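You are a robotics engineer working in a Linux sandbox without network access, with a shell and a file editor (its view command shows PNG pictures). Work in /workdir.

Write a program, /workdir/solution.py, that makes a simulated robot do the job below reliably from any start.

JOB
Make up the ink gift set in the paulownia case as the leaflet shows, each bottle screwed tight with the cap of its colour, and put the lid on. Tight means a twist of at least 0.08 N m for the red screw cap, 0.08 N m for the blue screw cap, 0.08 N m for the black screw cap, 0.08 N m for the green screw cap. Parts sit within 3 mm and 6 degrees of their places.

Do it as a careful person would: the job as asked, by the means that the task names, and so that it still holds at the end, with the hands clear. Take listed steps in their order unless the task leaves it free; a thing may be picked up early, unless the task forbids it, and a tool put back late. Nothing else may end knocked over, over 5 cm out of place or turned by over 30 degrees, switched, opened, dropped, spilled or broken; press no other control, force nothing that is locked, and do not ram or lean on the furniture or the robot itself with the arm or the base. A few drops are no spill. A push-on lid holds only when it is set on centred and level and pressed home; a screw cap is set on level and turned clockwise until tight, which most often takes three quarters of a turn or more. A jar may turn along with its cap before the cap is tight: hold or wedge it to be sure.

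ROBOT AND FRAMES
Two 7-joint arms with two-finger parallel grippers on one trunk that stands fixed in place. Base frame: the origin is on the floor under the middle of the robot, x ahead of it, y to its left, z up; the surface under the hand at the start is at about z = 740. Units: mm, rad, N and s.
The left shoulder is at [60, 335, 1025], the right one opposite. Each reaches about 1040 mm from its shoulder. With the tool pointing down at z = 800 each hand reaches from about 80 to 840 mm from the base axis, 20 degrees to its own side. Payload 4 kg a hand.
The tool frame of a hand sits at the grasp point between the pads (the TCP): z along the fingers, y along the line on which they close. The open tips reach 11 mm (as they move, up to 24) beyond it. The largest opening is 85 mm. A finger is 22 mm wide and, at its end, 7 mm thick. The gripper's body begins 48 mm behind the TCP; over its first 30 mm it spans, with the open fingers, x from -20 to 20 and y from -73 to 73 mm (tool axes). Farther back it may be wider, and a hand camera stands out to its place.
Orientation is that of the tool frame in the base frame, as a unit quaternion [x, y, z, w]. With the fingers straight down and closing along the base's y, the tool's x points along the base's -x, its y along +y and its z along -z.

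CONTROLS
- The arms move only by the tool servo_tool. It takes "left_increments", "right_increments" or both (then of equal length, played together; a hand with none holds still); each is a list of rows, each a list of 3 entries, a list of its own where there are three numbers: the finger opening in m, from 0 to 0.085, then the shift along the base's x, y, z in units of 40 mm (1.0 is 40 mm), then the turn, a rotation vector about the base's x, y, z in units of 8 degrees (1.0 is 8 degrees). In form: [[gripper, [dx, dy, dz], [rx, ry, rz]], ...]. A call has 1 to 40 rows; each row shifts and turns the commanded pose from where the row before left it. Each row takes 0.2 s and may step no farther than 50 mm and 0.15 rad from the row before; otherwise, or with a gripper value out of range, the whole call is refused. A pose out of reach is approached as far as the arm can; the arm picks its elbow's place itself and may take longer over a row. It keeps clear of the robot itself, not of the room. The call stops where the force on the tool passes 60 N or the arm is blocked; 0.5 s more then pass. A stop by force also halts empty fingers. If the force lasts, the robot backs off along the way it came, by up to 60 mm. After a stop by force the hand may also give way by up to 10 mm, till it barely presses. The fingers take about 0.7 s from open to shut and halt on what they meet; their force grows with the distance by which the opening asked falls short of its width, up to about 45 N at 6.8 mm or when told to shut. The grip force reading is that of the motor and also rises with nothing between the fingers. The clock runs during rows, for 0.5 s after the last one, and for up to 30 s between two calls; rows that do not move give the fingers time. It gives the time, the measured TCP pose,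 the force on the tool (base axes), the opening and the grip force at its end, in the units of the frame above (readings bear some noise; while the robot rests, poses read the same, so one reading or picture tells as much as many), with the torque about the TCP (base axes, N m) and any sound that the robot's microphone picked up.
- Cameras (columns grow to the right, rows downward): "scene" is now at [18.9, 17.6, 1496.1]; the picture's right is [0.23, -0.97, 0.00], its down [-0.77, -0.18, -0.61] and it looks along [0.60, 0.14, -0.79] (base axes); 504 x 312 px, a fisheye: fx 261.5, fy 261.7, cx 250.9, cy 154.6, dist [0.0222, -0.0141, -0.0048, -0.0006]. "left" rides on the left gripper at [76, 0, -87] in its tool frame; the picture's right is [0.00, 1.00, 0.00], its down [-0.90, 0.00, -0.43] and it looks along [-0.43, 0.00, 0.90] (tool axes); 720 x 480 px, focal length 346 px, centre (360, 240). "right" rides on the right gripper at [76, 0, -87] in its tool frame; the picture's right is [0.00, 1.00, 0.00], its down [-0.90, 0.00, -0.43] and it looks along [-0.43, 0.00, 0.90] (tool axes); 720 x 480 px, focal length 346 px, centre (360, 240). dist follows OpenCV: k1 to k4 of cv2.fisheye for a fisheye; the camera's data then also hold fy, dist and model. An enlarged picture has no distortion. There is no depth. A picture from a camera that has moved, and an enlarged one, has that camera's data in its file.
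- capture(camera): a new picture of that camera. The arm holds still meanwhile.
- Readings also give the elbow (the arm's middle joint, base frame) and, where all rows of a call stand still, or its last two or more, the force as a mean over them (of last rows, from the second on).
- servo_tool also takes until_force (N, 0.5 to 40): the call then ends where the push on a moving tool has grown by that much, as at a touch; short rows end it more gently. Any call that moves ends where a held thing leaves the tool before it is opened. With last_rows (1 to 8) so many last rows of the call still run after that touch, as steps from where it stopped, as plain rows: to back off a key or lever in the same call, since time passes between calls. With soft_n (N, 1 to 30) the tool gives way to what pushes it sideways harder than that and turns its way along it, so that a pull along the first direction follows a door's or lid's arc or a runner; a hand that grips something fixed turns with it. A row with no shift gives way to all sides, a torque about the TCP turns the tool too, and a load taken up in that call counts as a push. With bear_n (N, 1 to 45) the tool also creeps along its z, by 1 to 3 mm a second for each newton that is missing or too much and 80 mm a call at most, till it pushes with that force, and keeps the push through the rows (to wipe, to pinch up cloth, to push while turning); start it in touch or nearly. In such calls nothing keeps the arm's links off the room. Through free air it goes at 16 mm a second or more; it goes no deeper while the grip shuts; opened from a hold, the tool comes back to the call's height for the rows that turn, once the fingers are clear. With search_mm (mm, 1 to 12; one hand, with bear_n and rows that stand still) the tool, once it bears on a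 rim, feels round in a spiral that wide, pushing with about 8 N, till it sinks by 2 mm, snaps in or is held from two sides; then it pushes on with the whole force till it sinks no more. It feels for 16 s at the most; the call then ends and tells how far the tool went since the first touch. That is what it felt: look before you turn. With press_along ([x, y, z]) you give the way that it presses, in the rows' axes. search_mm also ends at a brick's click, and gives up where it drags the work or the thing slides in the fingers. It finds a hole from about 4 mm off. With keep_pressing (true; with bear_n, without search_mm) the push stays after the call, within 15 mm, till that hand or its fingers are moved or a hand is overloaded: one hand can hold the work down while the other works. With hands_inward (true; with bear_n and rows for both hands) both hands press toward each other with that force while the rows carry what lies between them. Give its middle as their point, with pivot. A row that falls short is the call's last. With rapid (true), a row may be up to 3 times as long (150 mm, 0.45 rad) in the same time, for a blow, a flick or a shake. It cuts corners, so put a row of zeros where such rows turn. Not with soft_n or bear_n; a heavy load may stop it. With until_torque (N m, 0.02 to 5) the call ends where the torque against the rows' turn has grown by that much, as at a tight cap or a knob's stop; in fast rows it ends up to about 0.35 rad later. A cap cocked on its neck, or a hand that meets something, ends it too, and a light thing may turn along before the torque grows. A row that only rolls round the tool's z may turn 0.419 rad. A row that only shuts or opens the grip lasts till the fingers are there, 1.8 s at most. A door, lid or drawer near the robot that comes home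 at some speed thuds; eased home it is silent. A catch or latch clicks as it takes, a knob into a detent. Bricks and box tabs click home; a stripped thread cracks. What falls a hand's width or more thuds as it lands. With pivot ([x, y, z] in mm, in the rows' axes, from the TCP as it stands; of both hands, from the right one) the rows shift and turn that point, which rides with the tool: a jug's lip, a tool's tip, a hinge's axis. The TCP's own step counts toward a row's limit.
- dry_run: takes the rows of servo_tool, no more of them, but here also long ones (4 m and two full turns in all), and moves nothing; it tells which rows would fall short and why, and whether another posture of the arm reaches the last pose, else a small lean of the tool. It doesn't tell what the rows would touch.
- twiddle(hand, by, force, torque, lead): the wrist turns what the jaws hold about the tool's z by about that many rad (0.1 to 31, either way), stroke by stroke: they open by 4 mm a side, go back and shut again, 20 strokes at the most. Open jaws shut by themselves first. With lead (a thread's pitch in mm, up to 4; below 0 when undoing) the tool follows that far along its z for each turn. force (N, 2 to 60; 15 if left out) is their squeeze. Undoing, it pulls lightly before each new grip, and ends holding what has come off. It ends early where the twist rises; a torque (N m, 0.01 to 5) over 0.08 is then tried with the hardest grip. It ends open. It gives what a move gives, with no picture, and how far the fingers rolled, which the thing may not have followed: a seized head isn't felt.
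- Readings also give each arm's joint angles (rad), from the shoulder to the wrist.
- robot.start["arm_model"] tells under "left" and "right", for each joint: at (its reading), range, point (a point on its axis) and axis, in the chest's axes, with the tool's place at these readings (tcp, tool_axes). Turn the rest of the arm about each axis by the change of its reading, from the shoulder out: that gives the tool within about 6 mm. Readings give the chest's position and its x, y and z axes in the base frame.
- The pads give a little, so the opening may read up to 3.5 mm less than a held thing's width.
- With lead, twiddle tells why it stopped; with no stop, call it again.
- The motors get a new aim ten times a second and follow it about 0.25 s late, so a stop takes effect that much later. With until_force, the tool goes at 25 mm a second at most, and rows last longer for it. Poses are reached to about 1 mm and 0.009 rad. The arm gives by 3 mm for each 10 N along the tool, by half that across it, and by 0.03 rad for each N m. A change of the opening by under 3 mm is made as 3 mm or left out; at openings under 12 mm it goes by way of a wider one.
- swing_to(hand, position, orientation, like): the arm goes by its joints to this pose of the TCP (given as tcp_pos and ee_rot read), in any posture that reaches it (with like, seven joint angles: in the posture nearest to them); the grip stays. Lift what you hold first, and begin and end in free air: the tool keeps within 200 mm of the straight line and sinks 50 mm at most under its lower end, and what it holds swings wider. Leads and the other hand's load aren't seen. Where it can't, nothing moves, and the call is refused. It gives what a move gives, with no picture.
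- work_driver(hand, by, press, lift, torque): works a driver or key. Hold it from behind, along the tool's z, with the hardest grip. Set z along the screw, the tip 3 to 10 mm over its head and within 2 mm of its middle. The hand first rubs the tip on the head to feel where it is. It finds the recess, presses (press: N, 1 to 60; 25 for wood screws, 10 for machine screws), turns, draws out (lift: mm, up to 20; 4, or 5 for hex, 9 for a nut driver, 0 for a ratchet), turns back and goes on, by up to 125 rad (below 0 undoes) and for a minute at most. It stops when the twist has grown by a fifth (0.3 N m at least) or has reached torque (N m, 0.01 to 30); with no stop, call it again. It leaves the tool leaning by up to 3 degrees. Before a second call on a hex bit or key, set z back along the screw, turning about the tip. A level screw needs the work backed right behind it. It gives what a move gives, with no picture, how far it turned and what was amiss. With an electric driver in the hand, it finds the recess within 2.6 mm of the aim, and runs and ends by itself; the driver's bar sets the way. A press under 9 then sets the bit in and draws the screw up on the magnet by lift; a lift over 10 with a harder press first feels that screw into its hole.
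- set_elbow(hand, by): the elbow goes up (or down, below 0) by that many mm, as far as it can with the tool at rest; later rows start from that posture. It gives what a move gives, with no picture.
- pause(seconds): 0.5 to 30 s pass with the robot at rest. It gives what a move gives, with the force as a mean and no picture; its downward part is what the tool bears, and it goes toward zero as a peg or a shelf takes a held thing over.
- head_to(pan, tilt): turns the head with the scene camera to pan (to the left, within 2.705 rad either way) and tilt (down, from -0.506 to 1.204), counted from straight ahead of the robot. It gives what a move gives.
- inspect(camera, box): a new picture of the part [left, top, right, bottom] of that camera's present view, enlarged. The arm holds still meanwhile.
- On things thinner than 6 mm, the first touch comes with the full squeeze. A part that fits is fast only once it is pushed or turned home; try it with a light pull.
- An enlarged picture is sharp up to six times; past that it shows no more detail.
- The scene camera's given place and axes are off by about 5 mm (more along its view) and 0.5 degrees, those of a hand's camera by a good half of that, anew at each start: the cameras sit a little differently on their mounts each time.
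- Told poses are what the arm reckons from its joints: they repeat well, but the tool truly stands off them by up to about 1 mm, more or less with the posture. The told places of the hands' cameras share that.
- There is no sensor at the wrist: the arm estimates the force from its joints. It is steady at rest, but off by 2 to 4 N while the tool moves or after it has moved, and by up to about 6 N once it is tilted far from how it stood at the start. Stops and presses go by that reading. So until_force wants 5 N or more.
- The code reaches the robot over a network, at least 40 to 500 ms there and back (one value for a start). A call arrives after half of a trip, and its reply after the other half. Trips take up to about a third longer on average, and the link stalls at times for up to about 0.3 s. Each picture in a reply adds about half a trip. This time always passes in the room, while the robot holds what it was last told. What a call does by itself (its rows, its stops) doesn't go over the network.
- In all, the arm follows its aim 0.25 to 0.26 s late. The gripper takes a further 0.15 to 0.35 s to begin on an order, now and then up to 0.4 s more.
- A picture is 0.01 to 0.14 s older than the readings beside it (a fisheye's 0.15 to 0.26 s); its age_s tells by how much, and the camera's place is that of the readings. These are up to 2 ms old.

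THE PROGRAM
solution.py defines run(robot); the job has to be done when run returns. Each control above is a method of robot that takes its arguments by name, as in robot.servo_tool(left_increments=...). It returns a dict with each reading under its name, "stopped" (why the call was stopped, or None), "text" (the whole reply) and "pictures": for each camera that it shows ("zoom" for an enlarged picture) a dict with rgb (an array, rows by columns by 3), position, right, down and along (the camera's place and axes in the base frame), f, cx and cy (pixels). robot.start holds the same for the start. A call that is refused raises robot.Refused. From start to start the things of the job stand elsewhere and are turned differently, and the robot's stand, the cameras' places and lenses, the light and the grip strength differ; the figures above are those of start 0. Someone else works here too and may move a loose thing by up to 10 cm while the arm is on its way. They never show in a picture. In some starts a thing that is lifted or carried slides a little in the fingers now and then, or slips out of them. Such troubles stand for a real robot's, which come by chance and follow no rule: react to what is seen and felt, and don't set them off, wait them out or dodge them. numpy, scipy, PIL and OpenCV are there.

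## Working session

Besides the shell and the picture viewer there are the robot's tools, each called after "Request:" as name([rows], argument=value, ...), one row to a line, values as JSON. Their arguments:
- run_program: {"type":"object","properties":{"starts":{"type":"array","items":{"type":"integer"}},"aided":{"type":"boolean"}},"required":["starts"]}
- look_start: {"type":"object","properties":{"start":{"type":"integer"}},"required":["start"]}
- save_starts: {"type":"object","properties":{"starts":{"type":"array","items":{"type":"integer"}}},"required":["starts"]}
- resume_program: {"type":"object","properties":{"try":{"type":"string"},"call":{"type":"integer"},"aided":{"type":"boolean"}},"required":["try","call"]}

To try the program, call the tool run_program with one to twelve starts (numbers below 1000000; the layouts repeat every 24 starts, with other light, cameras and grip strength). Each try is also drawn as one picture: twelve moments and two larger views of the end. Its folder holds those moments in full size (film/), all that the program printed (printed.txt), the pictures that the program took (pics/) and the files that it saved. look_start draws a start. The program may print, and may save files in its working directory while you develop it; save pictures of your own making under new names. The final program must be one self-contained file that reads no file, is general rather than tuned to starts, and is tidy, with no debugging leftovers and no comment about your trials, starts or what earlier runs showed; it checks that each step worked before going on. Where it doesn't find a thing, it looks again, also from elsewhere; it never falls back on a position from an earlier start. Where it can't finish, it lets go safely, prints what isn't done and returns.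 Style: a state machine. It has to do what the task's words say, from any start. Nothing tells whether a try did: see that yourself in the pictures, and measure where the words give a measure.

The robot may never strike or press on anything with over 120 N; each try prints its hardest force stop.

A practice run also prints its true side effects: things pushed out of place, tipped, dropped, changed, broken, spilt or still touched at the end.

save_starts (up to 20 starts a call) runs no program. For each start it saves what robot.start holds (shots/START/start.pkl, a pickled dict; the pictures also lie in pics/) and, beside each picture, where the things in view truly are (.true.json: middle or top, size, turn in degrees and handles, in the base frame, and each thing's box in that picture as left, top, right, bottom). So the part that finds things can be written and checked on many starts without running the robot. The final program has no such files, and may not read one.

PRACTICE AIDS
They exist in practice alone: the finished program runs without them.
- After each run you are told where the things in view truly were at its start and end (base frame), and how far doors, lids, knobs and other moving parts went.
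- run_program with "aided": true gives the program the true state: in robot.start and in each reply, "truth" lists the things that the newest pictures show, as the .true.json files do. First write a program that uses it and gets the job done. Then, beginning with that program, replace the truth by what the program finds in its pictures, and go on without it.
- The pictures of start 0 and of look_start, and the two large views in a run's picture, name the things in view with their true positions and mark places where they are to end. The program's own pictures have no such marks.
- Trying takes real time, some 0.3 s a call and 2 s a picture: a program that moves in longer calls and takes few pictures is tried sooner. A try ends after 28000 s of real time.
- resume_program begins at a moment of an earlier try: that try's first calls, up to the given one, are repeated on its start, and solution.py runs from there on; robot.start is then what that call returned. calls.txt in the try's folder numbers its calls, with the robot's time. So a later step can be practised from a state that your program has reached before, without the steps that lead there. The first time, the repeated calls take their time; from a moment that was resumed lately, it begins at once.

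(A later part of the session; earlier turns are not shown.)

Request:
run_program(starts=[24,25,26,27,28,29,30,31,32,33,34,35], aided=true)

```text
start 24: the program ran to its end; ended at 2971 s after 1817 calls; force stops 1, the hardest at 65 N; side effects: none; picture: runs/022_start24/film.png
truly, at the start (base frame, mm): long divider middle [711.0, 288.0, 763.0], turned -97.0 degrees; short divider middle [677.0, 383.0, 763.0], turned -7.0 degrees; short divider middle [670.0, 323.0, 763.0], turned -7.0 degrees; short divider middle [664.0, 264.0, 763.0], turned -7.0 degrees; short divider middle [657.0, 204.0, 763.0], turned -7.0 degrees; square red ink bottle middle [543.0, 312.0, 765.0], turned -92.0 degrees; square blue ink bottle middle [396.0, -108.0, 765.0], turned 178.0 degrees; square black ink bottle middle [660.0, 82.0, 765.0], turned 67.0 degrees; square green ink bottle middle [418.0, 340.0, 765.0], turned -108.0 degrees; porcelain rinse cup middle [408.0, -222.0, 764.0], turned 169.0 degrees; flocked pen bed middle [558.0, -406.0, 752.0], turned -138.0 degrees; gift glass pen middle [701.0, -34.0, 757.0], turned -127.0 degrees; paulownia case lid middle [835.0, -385.0, 766.0], turned 68.0 degrees; red screw cap middle [369.0, -385.0, 748.0], turned -126.0 degrees; blue screw cap middle [439.0, 87.0, 748.0], turned -161.0 degrees; black screw cap middle [678.0, -159.0, 748.0], turned 72.0 degrees
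truly, at the end (base frame, mm): long divider middle [613.0, -46.0, 760.0], turned -91.0 degrees; short divider middle [589.0, 28.0, 760.0], turned 0.0 degrees; short divider middle [676.0, 325.0, 768.0], turned -7.0 degrees; short divider middle [587.0, -70.0, 760.0], turned 0.0 degrees; short divider middle [586.0, -119.0, 760.0], turned 0.0 degrees; square red ink bottle middle [591.0, 52.0, 770.0], turned -91.0 degrees; square blue ink bottle middle [590.0, 5.0, 770.0], turned -91.0 degrees; square black ink bottle middle [694.0, 12.0, 761.0], turned -1.0 degrees; square green ink bottle middle [418.0, 340.0, 765.0], turned -108.0 degrees; porcelain rinse cup middle [586.0, -144.0, 769.0], turned -25.0 degrees; flocked pen bed middle [633.0, -46.0, 757.0], turned -91.0 degrees; gift glass pen middle [736.0, -33.0, 760.0], turned -119.0 degrees; paulownia case lid middle [608.0, -46.0, 796.0], turned -91.0 degrees; red screw cap middle [591.0, 52.0, 796.0], turned -28.0 degrees; blue screw cap middle [590.0, 4.0, 796.0], turned -153.0 degrees; green screw cap middle [726.0, -198.0, 748.0], turned -172.0 degrees
Not done: short divider 2, pen, black bottle, green bottle, green cap

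start 25: the program ran to its end; ended at 5801 s after 2941 calls; force stops 0; side effects: none; picture: runs/022_start25/film.png
truly, at the start (base frame, mm): long divider middle [728.0, 176.0, 763.0], turned -92.0 degrees; short divider middle [687.0, 268.0, 763.0], turned -2.0 degrees; short divider middle [685.0, 208.0, 763.0], turned -2.0 degrees; short divider middle [683.0, 148.0, 763.0], turned -2.0 degrees; short divider middle [681.0, 88.0, 763.0], turned -2.0 degrees; square red ink bottle middle [509.0, 182.0, 765.0], turned 111.0 degrees; square blue ink bottle middle [573.0, 325.0, 765.0], turned 19.0 degrees; square black ink bottle middle [433.0, 422.0, 765.0], turned -115.0 degrees; square green ink bottle middle [692.0, 401.0, 765.0], turned 130.0 degrees; porcelain rinse cup middle [369.0, -119.0, 764.0], turned -15.0 degrees; flocked pen bed middle [581.0, -364.0, 752.0], turned -88.0 degrees; gift glass pen middle [680.0, -150.0, 757.0], turned -79.0 degrees; paulownia case lid middle [728.0, -389.0, 766.0], turned -70.0 degrees; red screw cap middle [428.0, -61.0, 748.0], turned -61.0 degrees; blue screw cap middle [465.0, -275.0, 748.0], turned -73.0 degrees; black screw cap middle [474.0, -418.0, 748.0], turned 140.0 degrees
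truly, at the end (base frame, mm): long divider middle [677.0, -52.0, 752.0], turned 72.0 degrees; short divider middle [434.0, 14.0, 742.0], turned -7.0 degrees; short divider middle [483.0, 9.0, 742.0], turned -77.0 degrees; square blue ink bottle middle [331.0, 1.0, 765.0], turned -77.0 degrees; square green ink bottle middle [692.0, 401.0, 765.0], turned 130.0 degrees; porcelain rinse cup middle [564.0, -99.0, 769.0], turned -63.0 degrees; flocked pen bed middle [409.0, 121.0, 755.0], turned -80.0 degrees; paulownia case lid middle [563.0, 1.0, 796.0], turned -78.0 degrees; green screw cap middle [476.0, -357.0, 748.0], turned -176.0 degrees
Giving up: GRASP keeps failing.
Giving up: PRESENT keeps failing.
Giving up: PRESENT keeps failing.
Not done: long divider, short divider 2, short divider 4, pen bed, pen, red bottle, blue bottle, green bottle, green cap

start 26: the program ran to its end; ended at 2558 s after 1409 calls; force stops 2, the hardest at 60 N; side effects: none; picture: runs/022_start26/film.png
truly, at the start (base frame, mm): long divider middle [683.0, 353.0, 763.0], turned -82.0 degrees; short divider middle [627.0, 436.0, 763.0], turned 8.0 degrees; short divider middle [635.0, 376.0, 763.0], turned 8.0 degrees; short divider middle [644.0, 317.0, 763.0], turned 8.0 degrees; short divider middle [652.0, 257.0, 763.0], turned 8.0 degrees; square red ink bottle middle [420.0, -70.0, 765.0], turned 100.0 degrees; square blue ink bottle middle [422.0, 357.0, 765.0], turned 86.0 degrees; square black ink bottle middle [513.0, 544.0, 765.0], turned -130.0 degrees; square green ink bottle middle [525.0, 421.0, 765.0], turned -3.0 degrees; porcelain rinse cup middle [748.0, -45.0, 764.0], turned 109.0 degrees; flocked pen bed middle [432.0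, -192.0, 752.0], turned 165.0 degrees; gift glass pen middle [696.0, 86.0, 757.0], turned -96.0 degrees; paulownia case lid middle [770.0, -347.0, 766.0], turned -16.0 degrees; red screw cap middle [381.0, -363.0, 748.0], turned -21.0 degrees; blue screw cap middle [599.0, -121.0, 748.0], turned -126.0 degrees; black screw cap middle [423.0, -273.0, 748.0], turned 47.0 degrees
truly, at the end (base frame, mm): long divider middle [578.0, 38.0, 760.0], turned -87.0 degrees; short divider middle [549.0, 110.0, 760.0], turned 3.0 degrees; short divider middle [552.0, 61.0, 760.0], turned 3.0 degrees; short divider middle [405.0, 26.0, 742.0], turned -25.0 degrees; short divider middle [558.0, -37.0, 760.0], turned 3.0 degrees; square red ink bottle middle [467.0, 182.0, 761.0], turned 103.0 degrees; square blue ink bottle middle [551.0, 85.0, 770.0], turned -87.0 degrees; square black ink bottle middle [553.0, 36.0, 770.0], turned -88.0 degrees; square green ink bottle middle [525.0, 421.0, 765.0], turned -3.0 degrees; porcelain rinse cup middle [431.0, 80.0, 764.0], turned 88.0 degrees; flocked pen bed middle [635.0, -28.0, 783.0], turned -155.0 degrees; gift glass pen middle [734.0, 74.0, 757.0], turned -81.0 degrees; paulownia case lid middle [320.0, -106.0, 766.0], turned -85.0 degrees; red screw cap middle [542.0, 133.0, 753.0], turned 94.0 degrees; blue screw cap middle [410.0, -2.0, 751.0], turned 100.0 degrees; black screw cap middle [553.0, 36.0, 796.0], turned -141.0 degrees
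Giving up: GRASP keeps failing.
HAND_OVER was interrupted: Blocked()
HAND_OVER was interrupted: Blocked()
Giving up: PRESENT keeps failing.
FIND_CASE was interrupted: Blocked()
FIND_CASE was interrupted: Blocked()
FIND_CASE was interrupted: Blocked()
FIND_CASE was interrupted: Blocked()
FIND_CASE was interrupted: Blocked()
FIND_CASE was interrupted: Blocked()
FIND_CASE was interrupted: Blocked()
FIND_CASE was interrupted: Blocked()
FIND_CASE was interrupted: Blocked()
Giving up: FIND_CASE keeps failing.
FINISH was interrupted: Blocked()
Not done: short divider 3, pen bed, pen, red bottle, green bottle, blue cap, green cap, cup, lid

start 27: the program ran to its end; ended at 1761 s after 875 calls; force stops 0; side effects: none; picture: runs/022_start27/film.png
truly, at the start (base frame, mm): long divider middle [801.0, 239.0, 763.0], turned -96.0 degrees; short divider middle [766.0, 333.0, 763.0], turned -6.0 degrees; short divider middle [754.0, 214.0, 763.0], turned -6.0 degrees; short divider middle [748.0, 154.0, 763.0], turned -6.0 degrees; square red ink bottle middle [403.0, 37.0, 765.0], turned 176.0 degrees; square blue ink bottle middle [555.0, 184.0, 765.0], turned 93.0 degrees; square black ink bottle middle [467.0, 437.0, 765.0], turned 165.0 degrees; square green ink bottle middle [663.0, 166.0, 765.0], turned 16.0 degrees; porcelain rinse cup middle [607.0, -339.0, 764.0], turned -6.0 degrees; flocked pen bed middle [546.0, -518.0, 752.0], turned 156.0 degrees; gift glass pen middle [723.0, 10.0, 757.0], turned -95.0 degrees; paulownia case lid middle [762.0, -345.0, 766.0], turned 95.0 degrees; red screw cap middle [461.0, 11.0, 748.0], turned -52.0 degrees; blue screw cap middle [482.0, -115.0, 748.0], turned -21.0 degrees; black screw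 cap middle [479.0, -284.0, 748.0], turned -118.0 degrees; green screw cap middle [557.0, -415.0, 748.0], turned 86.0 degrees
truly, at the end (base frame, mm): long divider middle [740.0, 228.0, 780.0], turned -94.0 degrees; square red ink bottle middle [579.0, 33.0, 770.0], turned -91.0 degrees; square blue ink bottle middle [579.0, -16.0, 770.0], turned -89.0 degrees; square black ink bottle middle [579.0, -64.0, 770.0], turned -89.0 degrees; square green ink bottle middle [663.0, 166.0, 765.0], turned 16.0 degrees; porcelain rinse cup middle [586.0, -163.0, 769.0], turned -49.0 degrees; flocked pen bed middle [652.0, -253.0, 775.0], turned -97.0 degrees; gift glass pen middle [678.0, -29.0, 744.0], turned 96.0 degrees; paulownia case lid middle [646.0, -119.0, 813.0], turned -127.0 degrees; red screw cap middle [579.0, 33.0, 796.0], turned -67.0 degrees; blue screw cap middle [579.0, -16.0, 796.0], turned 22.0 degrees; black screw cap middle [579.0, -64.0, 796.0], turned -44.0 degrees; green screw cap middle [557.0, -415.0, 748.0], turned 86.0 degrees
Not done: long divider, short divider 1, short divider 2, short divider 3, short divider 4, pen bed, pen, green bottle, green cap, lid

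start 28: the program ran to its end; ended at 1560 s after 791 calls; force stops 0; side effects: none; picture: runs/022_start28/film.png
truly, at the start (base frame, mm): long divider middle [737.0, 286.0, 763.0], turned -77.0 degrees; short divider middle [674.0, 364.0, 763.0], turned 13.0 degrees; short divider middle [687.0, 305.0, 763.0], turned 13.0 degrees; short divider middle [700.0, 247.0, 763.0], turned 13.0 degrees; short divider middle [714.0, 188.0, 763.0], turned 13.0 degrees; square red ink bottle middle [413.0, -111.0, 765.0], turned 156.0 degrees; square blue ink bottle middle [301.0, 266.0, 765.0], turned 81.0 degrees; square black ink bottle middle [497.0, 355.0, 765.0], turned 74.0 degrees; square green ink bottle middle [539.0, 505.0, 765.0], turned 30.0 degrees; porcelain rinse cup middle [535.0, -367.0, 764.0], turned 108.0 degrees; flocked pen bed middle [634.0, -455.0, 752.0], turned -3.0 degrees; gift glass pen middle [642.0, -36.0, 757.0], turned -86.0 degrees; paulownia case lid middle [728.0, -346.0, 766.0], turned -2.0 degrees; red screw cap middle [497.0, -286.0, 748.0], turned -9.0 degrees; blue screw cap middle [723.0, -17.0, 748.0], turned 25.0 degrees; black screw cap middle [434.0, -494.0, 748.0], turned 148.0 degrees
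truly, at the end (base frame, mm): long divider middle [575.0, -47.0, 760.0], turned -92.0 degrees; short divider middle [553.0, 28.0, 760.0], turned -2.0 degrees; short divider middle [551.0, -21.0, 760.0], turned -2.0 degrees; short divider middle [550.0, -70.0, 760.0], turned -2.0 degrees; short divider middle [548.0, -119.0, 760.0], turned -2.0 degrees; square red ink bottle middle [554.0, 53.0, 770.0], turned -92.0 degrees; square blue ink bottle middle [553.0, 4.0, 770.0], turned -93.0 degrees; square black ink bottle middle [550.0, -46.0, 770.0], turned -92.0 degrees; square green ink bottle middle [539.0, 505.0, 765.0], turned 30.0 degrees; porcelain rinse cup middle [546.0, -143.0, 769.0], turned -80.0 degrees; flocked pen bed middle [595.0, -48.0, 757.0], turned -92.0 degrees; gift glass pen middle [650.0, -39.0, 757.0], turned -90.0 degrees; paulownia case lid middle [606.0, -82.0, 805.0], turned -100.0 degrees; red screw cap middle [554.0, 53.0, 796.0], turned 70.0 degrees; blue screw cap middle [553.0, 4.0, 796.0], turned 5.0 degrees; black screw cap middle [550.0, -46.0, 796.0], turned -109.0 degrees
Not done: pen, green bottle, green cap, lid

start 29: the program ran to its end; ended at 1559 s after 956 calls; force stops 0; side effects: none; picture: runs/022_start29/film.png
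truly, at the start (base frame, mm): long divider middle [714.0, 395.0, 763.0], turned -95.0 degrees; short divider middle [678.0, 489.0, 763.0], turned -5.0 degrees; short divider middle [672.0, 429.0, 763.0], turned -5.0 degrees; short divider middle [667.0, 369.0, 763.0], turned -5.0 degrees; short divider middle [662.0, 309.0, 763.0], turned -5.0 degrees; square red ink bottle middle [439.0, 92.0, 765.0], turned 157.0 degrees; square blue ink bottle middle [759.0, 73.0, 765.0], turned -60.0 degrees; square black ink bottle middle [564.0, 325.0, 765.0], turned -66.0 degrees; square green ink bottle middle [526.0, 411.0, 765.0], turned -169.0 degrees; porcelain rinse cup middle [304.0, 18.0, 764.0], turned -47.0 degrees; flocked pen bed middle [442.0, -216.0, 752.0], turned -151.0 degrees; gift glass pen middle [682.0, 69.0, 757.0], turned -88.0 degrees; paulownia case lid middle [778.0, -240.0, 766.0], turned -15.0 degrees; red screw cap middle [440.0, -371.0, 748.0], turned 154.0 degrees; blue screw cap middle [690.0, -66.0, 748.0], turned -81.0 degrees; black screw cap middle [559.0, -83.0, 748.0], turned 85.0 degrees
truly, at the end (base frame, mm): square green ink bottle middle [526.0, 411.0, 765.0], turned -169.0 degrees; paulownia case lid middle [555.0, 106.0, 797.0], turned -90.0 degrees; green screw cap middle [437.0, -37.0, 748.0], turned -144.0 degrees
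Not done: pen, green bottle, green cap, lid

start 30: the program ran to its end; ended at 2349 s after 1510 calls; force stops 0; side effects: none; picture: runs/022_start30/film.png
truly, at the start (base frame, mm): long divider middle [760.0, 425.0, 763.0], turned -89.0 degrees; short divider middle [715.0, 515.0, 763.0], turned 1.0 degrees; short divider middle [716.0, 455.0, 763.0], turned 1.0 degrees; short divider middle [717.0, 395.0, 763.0], turned 1.0 degrees; short divider middle [717.0, 335.0, 763.0], turned 1.0 degrees; square red ink bottle middle [415.0, 398.0, 765.0], turned 134.0 degrees; square blue ink bottle middle [599.0, 307.0, 765.0], turned -180.0 degrees; square black ink bottle middle [408.0, 305.0, 765.0], turned -163.0 degrees; square green ink bottle middle [523.0, 320.0, 765.0], turned 48.0 degrees; porcelain rinse cup middle [677.0, -75.0, 764.0], turned -179.0 degrees; flocked pen bed middle [598.0, -233.0, 752.0], turned 115.0 degrees; gift glass pen middle [672.0, 40.0, 757.0], turned -102.0 degrees; paulownia case lid middle [793.0, -306.0, 766.0], turned -117.0 degrees; red screw cap middle [487.0, -80.0, 748.0], turned -2.0 degrees; blue screw cap middle [741.0, -44.0, 748.0], turned 77.0 degrees; black screw cap middle [381.0, 25.0, 748.0], turned 64.0 degrees
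truly, at the end (base frame, mm): long divider middle [565.0, 106.0, 760.0], turned 90.0 degrees; short divider middle [541.0, 179.0, 760.0], turned -180.0 degrees; short divider middle [541.0, 130.0, 760.0], turned -180.0 degrees; short divider middle [540.0, 81.0, 760.0], turned 0.0 degrees; short divider middle [540.0, 32.0, 760.0], turned 0.0 degrees; square red ink bottle middle [541.0, 204.0, 770.0], turned -91.0 degrees; square blue ink bottle middle [542.0, 155.0, 770.0], turned -90.0 degrees; square black ink bottle middle [475.0, 151.0, 765.0], turned -22.0 degrees; square green ink bottle middle [523.0, 320.0, 765.0], turned 48.0 degrees; porcelain rinse cup middle [540.0, 7.0, 769.0], turned -46.0 degrees; flocked pen bed middle [585.0, 106.0, 757.0], turned -90.0 degrees; gift glass pen middle [629.0, 72.0, 744.0], turned -96.0 degrees; paulownia case lid middle [390.0, -80.0, 766.0], turned -90.0 degrees; red screw cap middle [541.0, 204.0, 796.0], turned -9.0 degrees; blue screw cap middle [542.0, 155.0, 796.0], turned 134.0 degrees; black screw cap middle [541.0, 105.0, 753.0], turned 176.0 degrees
Giving up: PRESENT keeps failing.
Not done: pen, black bottle, green bottle, green cap, lid

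start 31: the program ran to its end; ended at 1825 s after 1037 calls; force stops 0; side effects: none; picture: runs/022_start31/film.png
truly, at the start (base frame, mm): long divider middle [714.0, 371.0, 763.0], turned -94.0 degrees; short divider middle [677.0, 465.0, 763.0], turned -4.0 degrees; short divider middle [672.0, 405.0, 763.0], turned -4.0 degrees; short divider middle [667.0, 345.0, 763.0], turned -4.0 degrees; short divider middle [663.0, 285.0, 763.0], turned -4.0 degrees; square red ink bottle middle [570.0, 281.0, 765.0], turned 180.0 degrees; square blue ink bottle middle [477.0, 372.0, 765.0], turned -67.0 degrees; square black ink bottle middle [793.0, 325.0, 765.0], turned 16.0 degrees; square green ink bottle middle [519.0, 486.0, 765.0], turned 31.0 degrees; porcelain rinse cup middle [579.0, -139.0, 764.0], turned 86.0 degrees; flocked pen bed middle [467.0, -437.0, 752.0], turned -71.0 degrees; gift glass pen middle [672.0, 61.0, 757.0], turned -89.0 degrees; paulownia case lid middle [675.0, -316.0, 766.0], turned -96.0 degrees; red screw cap middle [657.0, -86.0, 748.0], turned -61.0 degrees; blue screw cap middle [741.0, 141.0, 748.0], turned -19.0 degrees; black screw cap middle [774.0, -256.0, 748.0], turned 112.0 degrees
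truly, at the end (base frame, mm): short divider middle [528.0, 120.0, 760.0], turned -1.0 degrees; short divider middle [528.0, 71.0, 760.0], turned 0.0 degrees; short divider middle [527.0, 22.0, 760.0], turned -1.0 degrees; short divider middle [527.0, -27.0, 760.0], turned 0.0 degrees; square red ink bottle middle [527.0, 144.0, 770.0], turned -90.0 degrees; square blue ink bottle middle [528.0, 95.0, 770.0], turned -90.0 degrees; square black ink bottle middle [527.0, 46.0, 770.0], turned -90.0 degrees; square green ink bottle middle [519.0, 486.0, 765.0], turned 31.0 degrees; paulownia case lid middle [560.0, 24.0, 811.0], turned -93.0 degrees; red screw cap middle [527.0, 144.0, 796.0], turned 11.0 degrees; blue screw cap middle [528.0, 95.0, 796.0], turned -127.0 degrees; green screw cap middle [342.0, -22.0, 748.0], turned -55.0 degrees
Not done: pen, green bottle, green cap, lid

start 32: the program ran to its end; ended at 2168 s after 1303 calls; force stops 0; side effects: none; picture: runs/022_start32/film.png
truly, at the start (base frame, mm): long divider middle [713.0, 358.0, 763.0], turned -90.0 degrees; short divider middle [669.0, 448.0, 763.0], turned 0.0 degrees; short divider middle [669.0, 388.0, 763.0], turned 0.0 degrees; short divider middle [669.0, 328.0, 763.0], turned 0.0 degrees; short divider middle [669.0, 268.0, 763.0], turned 0.0 degrees; square red ink bottle middle [513.0, 409.0, 765.0], turned -21.0 degrees; square blue ink bottle middle [647.0, 159.0, 765.0], turned 122.0 degrees; square black ink bottle middle [534.0, 239.0, 765.0], turned -59.0 degrees; square green ink bottle middle [514.0, 489.0, 765.0], turned 163.0 degrees; porcelain rinse cup middle [391.0, -98.0, 764.0], turned -63.0 degrees; flocked pen bed middle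 [562.0, -297.0, 752.0], turned 2.0 degrees; gift glass pen middle [645.0, 13.0, 757.0], turned -80.0 degrees; paulownia case lid middle [842.0, -313.0, 766.0], turned 146.0 degrees; red screw cap middle [475.0, -199.0, 748.0], turned 108.0 degrees; blue screw cap middle [705.0, -76.0, 748.0], turned -115.0 degrees; black screw cap middle [777.0, -54.0, 748.0], turned -53.0 degrees
truly, at the end (base frame, mm): long divider middle [556.0, -1.0, 760.0], turned -92.0 degrees; short divider middle [423.0, 12.0, 742.0], turned -49.0 degrees; short divider middle [530.0, -25.0, 760.0], turned -2.0 degrees; short divider middle [529.0, -74.0, 760.0], turned -2.0 degrees; square red ink bottle middle [534.0, 97.0, 770.0], turned -92.0 degrees; square blue ink bottle middle [533.0, 48.0, 770.0], turned -92.0 degrees; square black ink bottle middle [532.0, 0.0, 770.0], turned -92.0 degrees; square green ink bottle middle [514.0, 489.0, 765.0], turned 163.0 degrees; porcelain rinse cup middle [529.0, -99.0, 769.0], turned -152.0 degrees; flocked pen bed middle [576.0, -2.0, 757.0], turned -92.0 degrees; paulownia case lid middle [391.0, 1.0, 769.0], turned -92.0 degrees; red screw cap middle [534.0, 97.0, 796.0], turned -123.0 degrees; blue screw cap middle [533.0, 48.0, 796.0], turned -50.0 degrees; black screw cap middle [532.0, 0.0, 796.0], turned -22.0 degrees; green screw cap middle [647.0, -150.0, 748.0], turned -122.0 degrees
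Giving up: GRASP keeps failing.
Not done: short divider 1, pen, green bottle, green cap, lid

start 33: the program ran to its end; ended at 2493 s after 1519 calls; force stops 0; side effects: none; picture: runs/022_start33/film.png
truly, at the start (base frame, mm): long divider middle [735.0, 384.0, 763.0], turned -92.0 degrees; short divider middle [695.0, 476.0, 763.0], turned -2.0 degrees; short divider middle [693.0, 416.0, 763.0], turned -2.0 degrees; short divider middle [690.0, 356.0, 763.0], turned -2.0 degrees; short divider middle [688.0, 296.0, 763.0], turned -2.0 degrees; square red ink bottle middle [670.0, 199.0, 765.0], turned 38.0 degrees; square blue ink bottle middle [560.0, 394.0, 765.0], turned -8.0 degrees; square black ink bottle middle [554.0, 528.0, 765.0], turned -62.0 degrees; square green ink bottle middle [560.0, 333.0, 765.0], turned -2.0 degrees; porcelain rinse cup middle [754.0, 38.0, 764.0], turned -35.0 degrees; flocked pen bed middle [326.0, -296.0, 752.0], turned 127.0 degrees; gift glass pen middle [667.0, 33.0, 757.0], turned -105.0 degrees; paulownia case lid middle [732.0, -317.0, 766.0], turned -107.0 degrees; red screw cap middle [444.0, -301.0, 748.0], turned 46.0 degrees; blue screw cap middle [686.0, -78.0, 748.0], turned -30.0 degrees; black screw cap middle [453.0, 21.0, 748.0], turned -157.0 degrees
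truly, at the end (base frame, mm): long divider middle [563.0, 98.0, 760.0], turned -91.0 degrees; short divider middle [540.0, 172.0, 760.0], turned -1.0 degrees; short divider middle [538.0, 123.0, 760.0], turned 179.0 degrees; short divider middle [538.0, 74.0, 760.0], turned -1.0 degrees; short divider middle [545.0, 295.0, 759.0], turned -92.0 degrees; square red ink bottle middle [540.0, 197.0, 770.0], turned -91.0 degrees; square blue ink bottle middle [540.0, 148.0, 770.0], turned -91.0 degrees; square black ink bottle middle [539.0, 99.0, 770.0], turned 179.0 degrees; square green ink bottle middle [560.0, 333.0, 765.0], turned -2.0 degrees; porcelain rinse cup middle [536.0, 1.0, 769.0], turned -27.0 degrees; flocked pen bed middle [582.0, 97.0, 757.0], turned -91.0 degrees; gift glass pen middle [584.0, 93.0, 767.0], turned -2.0 degrees; paulownia case lid middle [330.0, -2.0, 766.0], turned -91.0 degrees; red screw cap middle [540.0, 197.0, 796.0], turned -178.0 degrees; blue screw cap middle [540.0, 148.0, 796.0], turned 44.0 degrees; black screw cap middle [539.0, 99.0, 796.0], turned -170.0 degrees
Giving up: PRESENT keeps failing.
Not done: short divider 4, pen, green bottle, green cap, lid

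start 34: the program ran to its end; ended at 1888 s after 1064 calls; force stops 0; side effects: none; picture: runs/022_start34/film.png
truly, at the start (base frame, mm): long divider middle [711.0, 406.0, 763.0], turned -89.0 degrees; short divider middle [665.0, 495.0, 763.0], turned 1.0 degrees; short divider middle [666.0, 435.0, 763.0], turned 1.0 degrees; short divider middle [667.0, 375.0, 763.0], turned 1.0 degrees; short divider middle [668.0, 315.0, 763.0], turned 1.0 degrees; square red ink bottle middle [647.0, 180.0, 765.0], turned -166.0 degrees; square blue ink bottle middle [729.0, 195.0, 765.0], turned 10.0 degrees; square black ink bottle middle [516.0, 408.0, 765.0], turned 81.0 degrees; square green ink bottle middle [382.0, 435.0, 765.0], turned 177.0 degrees; porcelain rinse cup middle [435.0, -16.0, 764.0], turned -102.0 degrees; flocked pen bed middle [499.0, -354.0, 752.0], turned -100.0 degrees; gift glass pen middle [678.0, 70.0, 757.0], turned -125.0 degrees; paulownia case lid middle [781.0, -262.0, 766.0], turned -94.0 degrees; red screw cap middle [601.0, -161.0, 748.0], turned -11.0 degrees; blue screw cap middle [482.0, -175.0, 748.0], turned 107.0 degrees; black screw cap middle [682.0, -49.0, 748.0], turned -3.0 degrees
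truly, at the end (base frame, mm): square green ink bottle middle [382.0, 435.0, 765.0], turned 177.0 degrees; flocked pen bed middle [331.0, -111.0, 757.0], turned -179.0 degrees; gift glass pen middle [650.0, 49.0, 744.0], turned 143.0 degrees; paulownia case lid middle [549.0, 55.0, 796.0], turned -90.0 degrees; black screw cap middle [371.0, 40.0, 748.0], turned -61.0 degrees; green screw cap middle [384.0, -186.0, 748.0], turned 87.0 degrees
HAND_OVER was interrupted: Blocked()
HAND_OVER was interrupted: Blocked()
HAND_OVER was interrupted: Blocked()
HAND_OVER was interrupted: Blocked()
HAND_OVER was interrupted: Blocked()
HAND_OVER was interrupted: Blocked()
HAND_OVER was interrupted: Blocked()
HAND_OVER was interrupted: Blocked()
HAND_OVER was interrupted: Blocked()
HAND_OVER was interrupted: Blocked()
Giving up: HAND_OVER keeps failing.
FIND was interrupted: Blocked()
Not done: pen bed, pen, green bottle, black cap, green cap

start 35: the program ran to its end; ended at 2544 s after 1371 calls; force stops 0; side effects: none; picture: runs/022_start35/film.png
truly, at the start (base frame, mm): long divider middle [735.0, 372.0, 763.0], turned -101.0 degrees; short divider middle [709.0, 468.0, 763.0], turned -11.0 degrees; short divider middle [697.0, 409.0, 763.0], turned -11.0 degrees; short divider middle [686.0, 351.0, 763.0], turned -11.0 degrees; short divider middle [674.0, 292.0, 763.0], turned -11.0 degrees; square red ink bottle middle [593.0, 568.0, 765.0], turned 50.0 degrees; square blue ink bottle middle [348.0, 193.0, 765.0], turned -140.0 degrees; square black ink bottle middle [842.0, 401.0, 765.0], turned 94.0 degrees; square green ink bottle middle [485.0, 444.0, 765.0], turned 110.0 degrees; porcelain rinse cup middle [493.0, -245.0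, 764.0], turned -121.0 degrees; flocked pen bed middle [571.0, -280.0, 752.0], turned -84.0 degrees; gift glass pen middle [677.0, 108.0, 757.0], turned -91.0 degrees; paulownia case lid middle [682.0, -275.0, 766.0], turned 96.0 degrees; red screw cap middle [452.0, -39.0, 748.0], turned 120.0 degrees; blue screw cap middle [507.0, 270.0, 748.0], turned 75.0 degrees; black screw cap middle [491.0, -373.0, 748.0], turned 120.0 degrees
truly, at the end (base frame, mm): long divider middle [559.0, 108.0, 760.0], turned -88.0 degrees; short divider middle [385.0, 25.0, 742.0], turned -20.0 degrees; short divider middle [533.0, 131.0, 760.0], turned 2.0 degrees; short divider middle [535.0, 82.0, 760.0], turned 2.0 degrees; short divider middle [469.0, 337.0, 755.0], turned -4.0 degrees; square red ink bottle middle [530.0, 205.0, 770.0], turned -89.0 degrees; square blue ink bottle middle [532.0, 157.0, 770.0], turned -88.0 degrees; square black ink bottle middle [534.0, 107.0, 770.0], turned -88.0 degrees; square green ink bottle middle [485.0, 444.0, 765.0], turned 110.0 degrees; porcelain rinse cup middle [538.0, 9.0, 769.0], turned 137.0 degrees; flocked pen bed middle [578.0, 109.0, 757.0], turned -88.0 degrees; gift glass pen middle [580.0, 110.0, 767.0], turned 0.0 degrees; paulownia case lid middle [555.0, 107.0, 796.0], turned -88.0 degrees; red screw cap middle [530.0, 205.0, 796.0], turned 118.0 degrees; blue screw cap middle [532.0, 157.0, 796.0], turned -33.0 degrees; black screw cap middle [534.0, 107.0, 796.0], turned -130.0 degrees
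Giving up: GRASP keeps failing.
Not done: short divider 1, short divider 4, pen, green bottle, green cap
```

```bash
cd /workdir; ls; wc -l src/*.py; ls runs | tail -15; cat dev/build.sh dev/sum.sh dev/lg.sh dev/ed.py
```

```text
__pycache__
dev
pics
runs
shots
solution.py
src
src_017
src_019
start0
view
  204 src/10_geometry.py
  183 src/20_things.py
  201 src/30_seeing.py
  198 src/35_colours.py
   39 src/37_marks.py
  161 src/40_scene.py
  252 src/50_hand.py
  170 src/60_plan.py
  580 src/70_job.py
 1988 total
021_start10
021_start15
021_start21
022_start24
022_start25
022_start26
022_start27
022_start28
022_start29
022_start30
022_start31
022_start32
022_start33
022_start34
022_start35
#!/bin/bash
# build.sh [extra files]: development build with trace hook
cd /workdir; cat src/*.py dev/debug.py "$@" > solution.py; python3 -m py_compile solution.py
#!/bin/bash
# sum.sh RUNPREFIX: unusual events of each run
for r in /workdir/runs/$1*; do echo "#### $(basename $r)"; python3 - $r/log.txt <<'P'
import sys,re,collections
L=open(sys.argv[1]).read().split('\n'); part=''; C=collections.defaultdict(collections.Counter); wide=''
for l in L:
    m=re.match(r'== (\w+) (.*) ?call (\d+)',l)
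    if m: part=m[2].strip(); C[part][m[1]]+=1; st=m[1]+'@'+m[3]; continue
    if 'wiggled' in l: C[part]['wig']+=1
    if 'WIDE' in l: wide=l
    if re.search('SLIP|TRUTH|INTERR|NOT TAKEN|Trace|Error|heard|thud|crack|falls? short|fell short|blocked|   case ',l): print(' ',part,st,l.strip()[-170:])
    m=re.match(r'\s+anchor \[(\S+) (\S+) \S+ \S+ \S+ (\S+)\]',l)
    if m and (abs(float(m[1]))>3.5 or abs(float(m[2]))>3.5 or abs(float(m[3]))>2): print(' ',part,st,l.strip())
N=dict(CHOOSE=2,FIND=1,GRASP=1,PRESENT=1,ALIGN=1,INSERT=1,RELEASE=9,CHECK=1,SURVEY=1,CALIBRATE=1,FINISH=1,SCREW=4,REGRIP=3,BRACE=1,wig=1)
out=[]
for p,c in C.items():
    n=dict(N,FIND=1+c['STAGE'],GRASP=1+c['STAGE'],CHECK=5 if 'cap' in p else 1,PRESS=p=='lid')
    x=['%s%d'%(k.lower(),v) for k,v in c.items() if v>n.get(k,0)]
    if x: out.append(p+': '+' '.join(x))
print('  ',' | '.join(out),wide)
P
done
#!/bin/bash
# lg.sh run pattern-of-part [filter]: log lines of the parts that match
awk -v p="$2" '/^==/{on=($0~p)} on' /workdir/runs/$1/log.txt | grep -v -E "^== (CHOOSE|CARRY|RELEASE|GRASP|ALIGN|CHECK|INSERT)" | grep -E "${3:-.}" | sed -e "s/'s line.*//" -e 's/^ *//' | cut -c1-${W:-200}
def sub(f,a,b):
    s=open(f).read(); assert a in s,(f,a); open(f,'w').write(s.replace(a,b))
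def cut(f,a,b,new):
    s=open(f).read(); i=s.index(a); j=s.index(b,i) if b else len(s); open(f,'w').write(s[:i]+new+s[j:])
G,T,V,C,M,S,H,P,J,D='src/10_geometry.py','src/20_things.py','src/30_seeing.py','src/35_colours.py','src/37_marks.py','src/40_scene.py','src/50_hand.py','src/60_plan.py','src/70_job.py','dev/debug.py'
```

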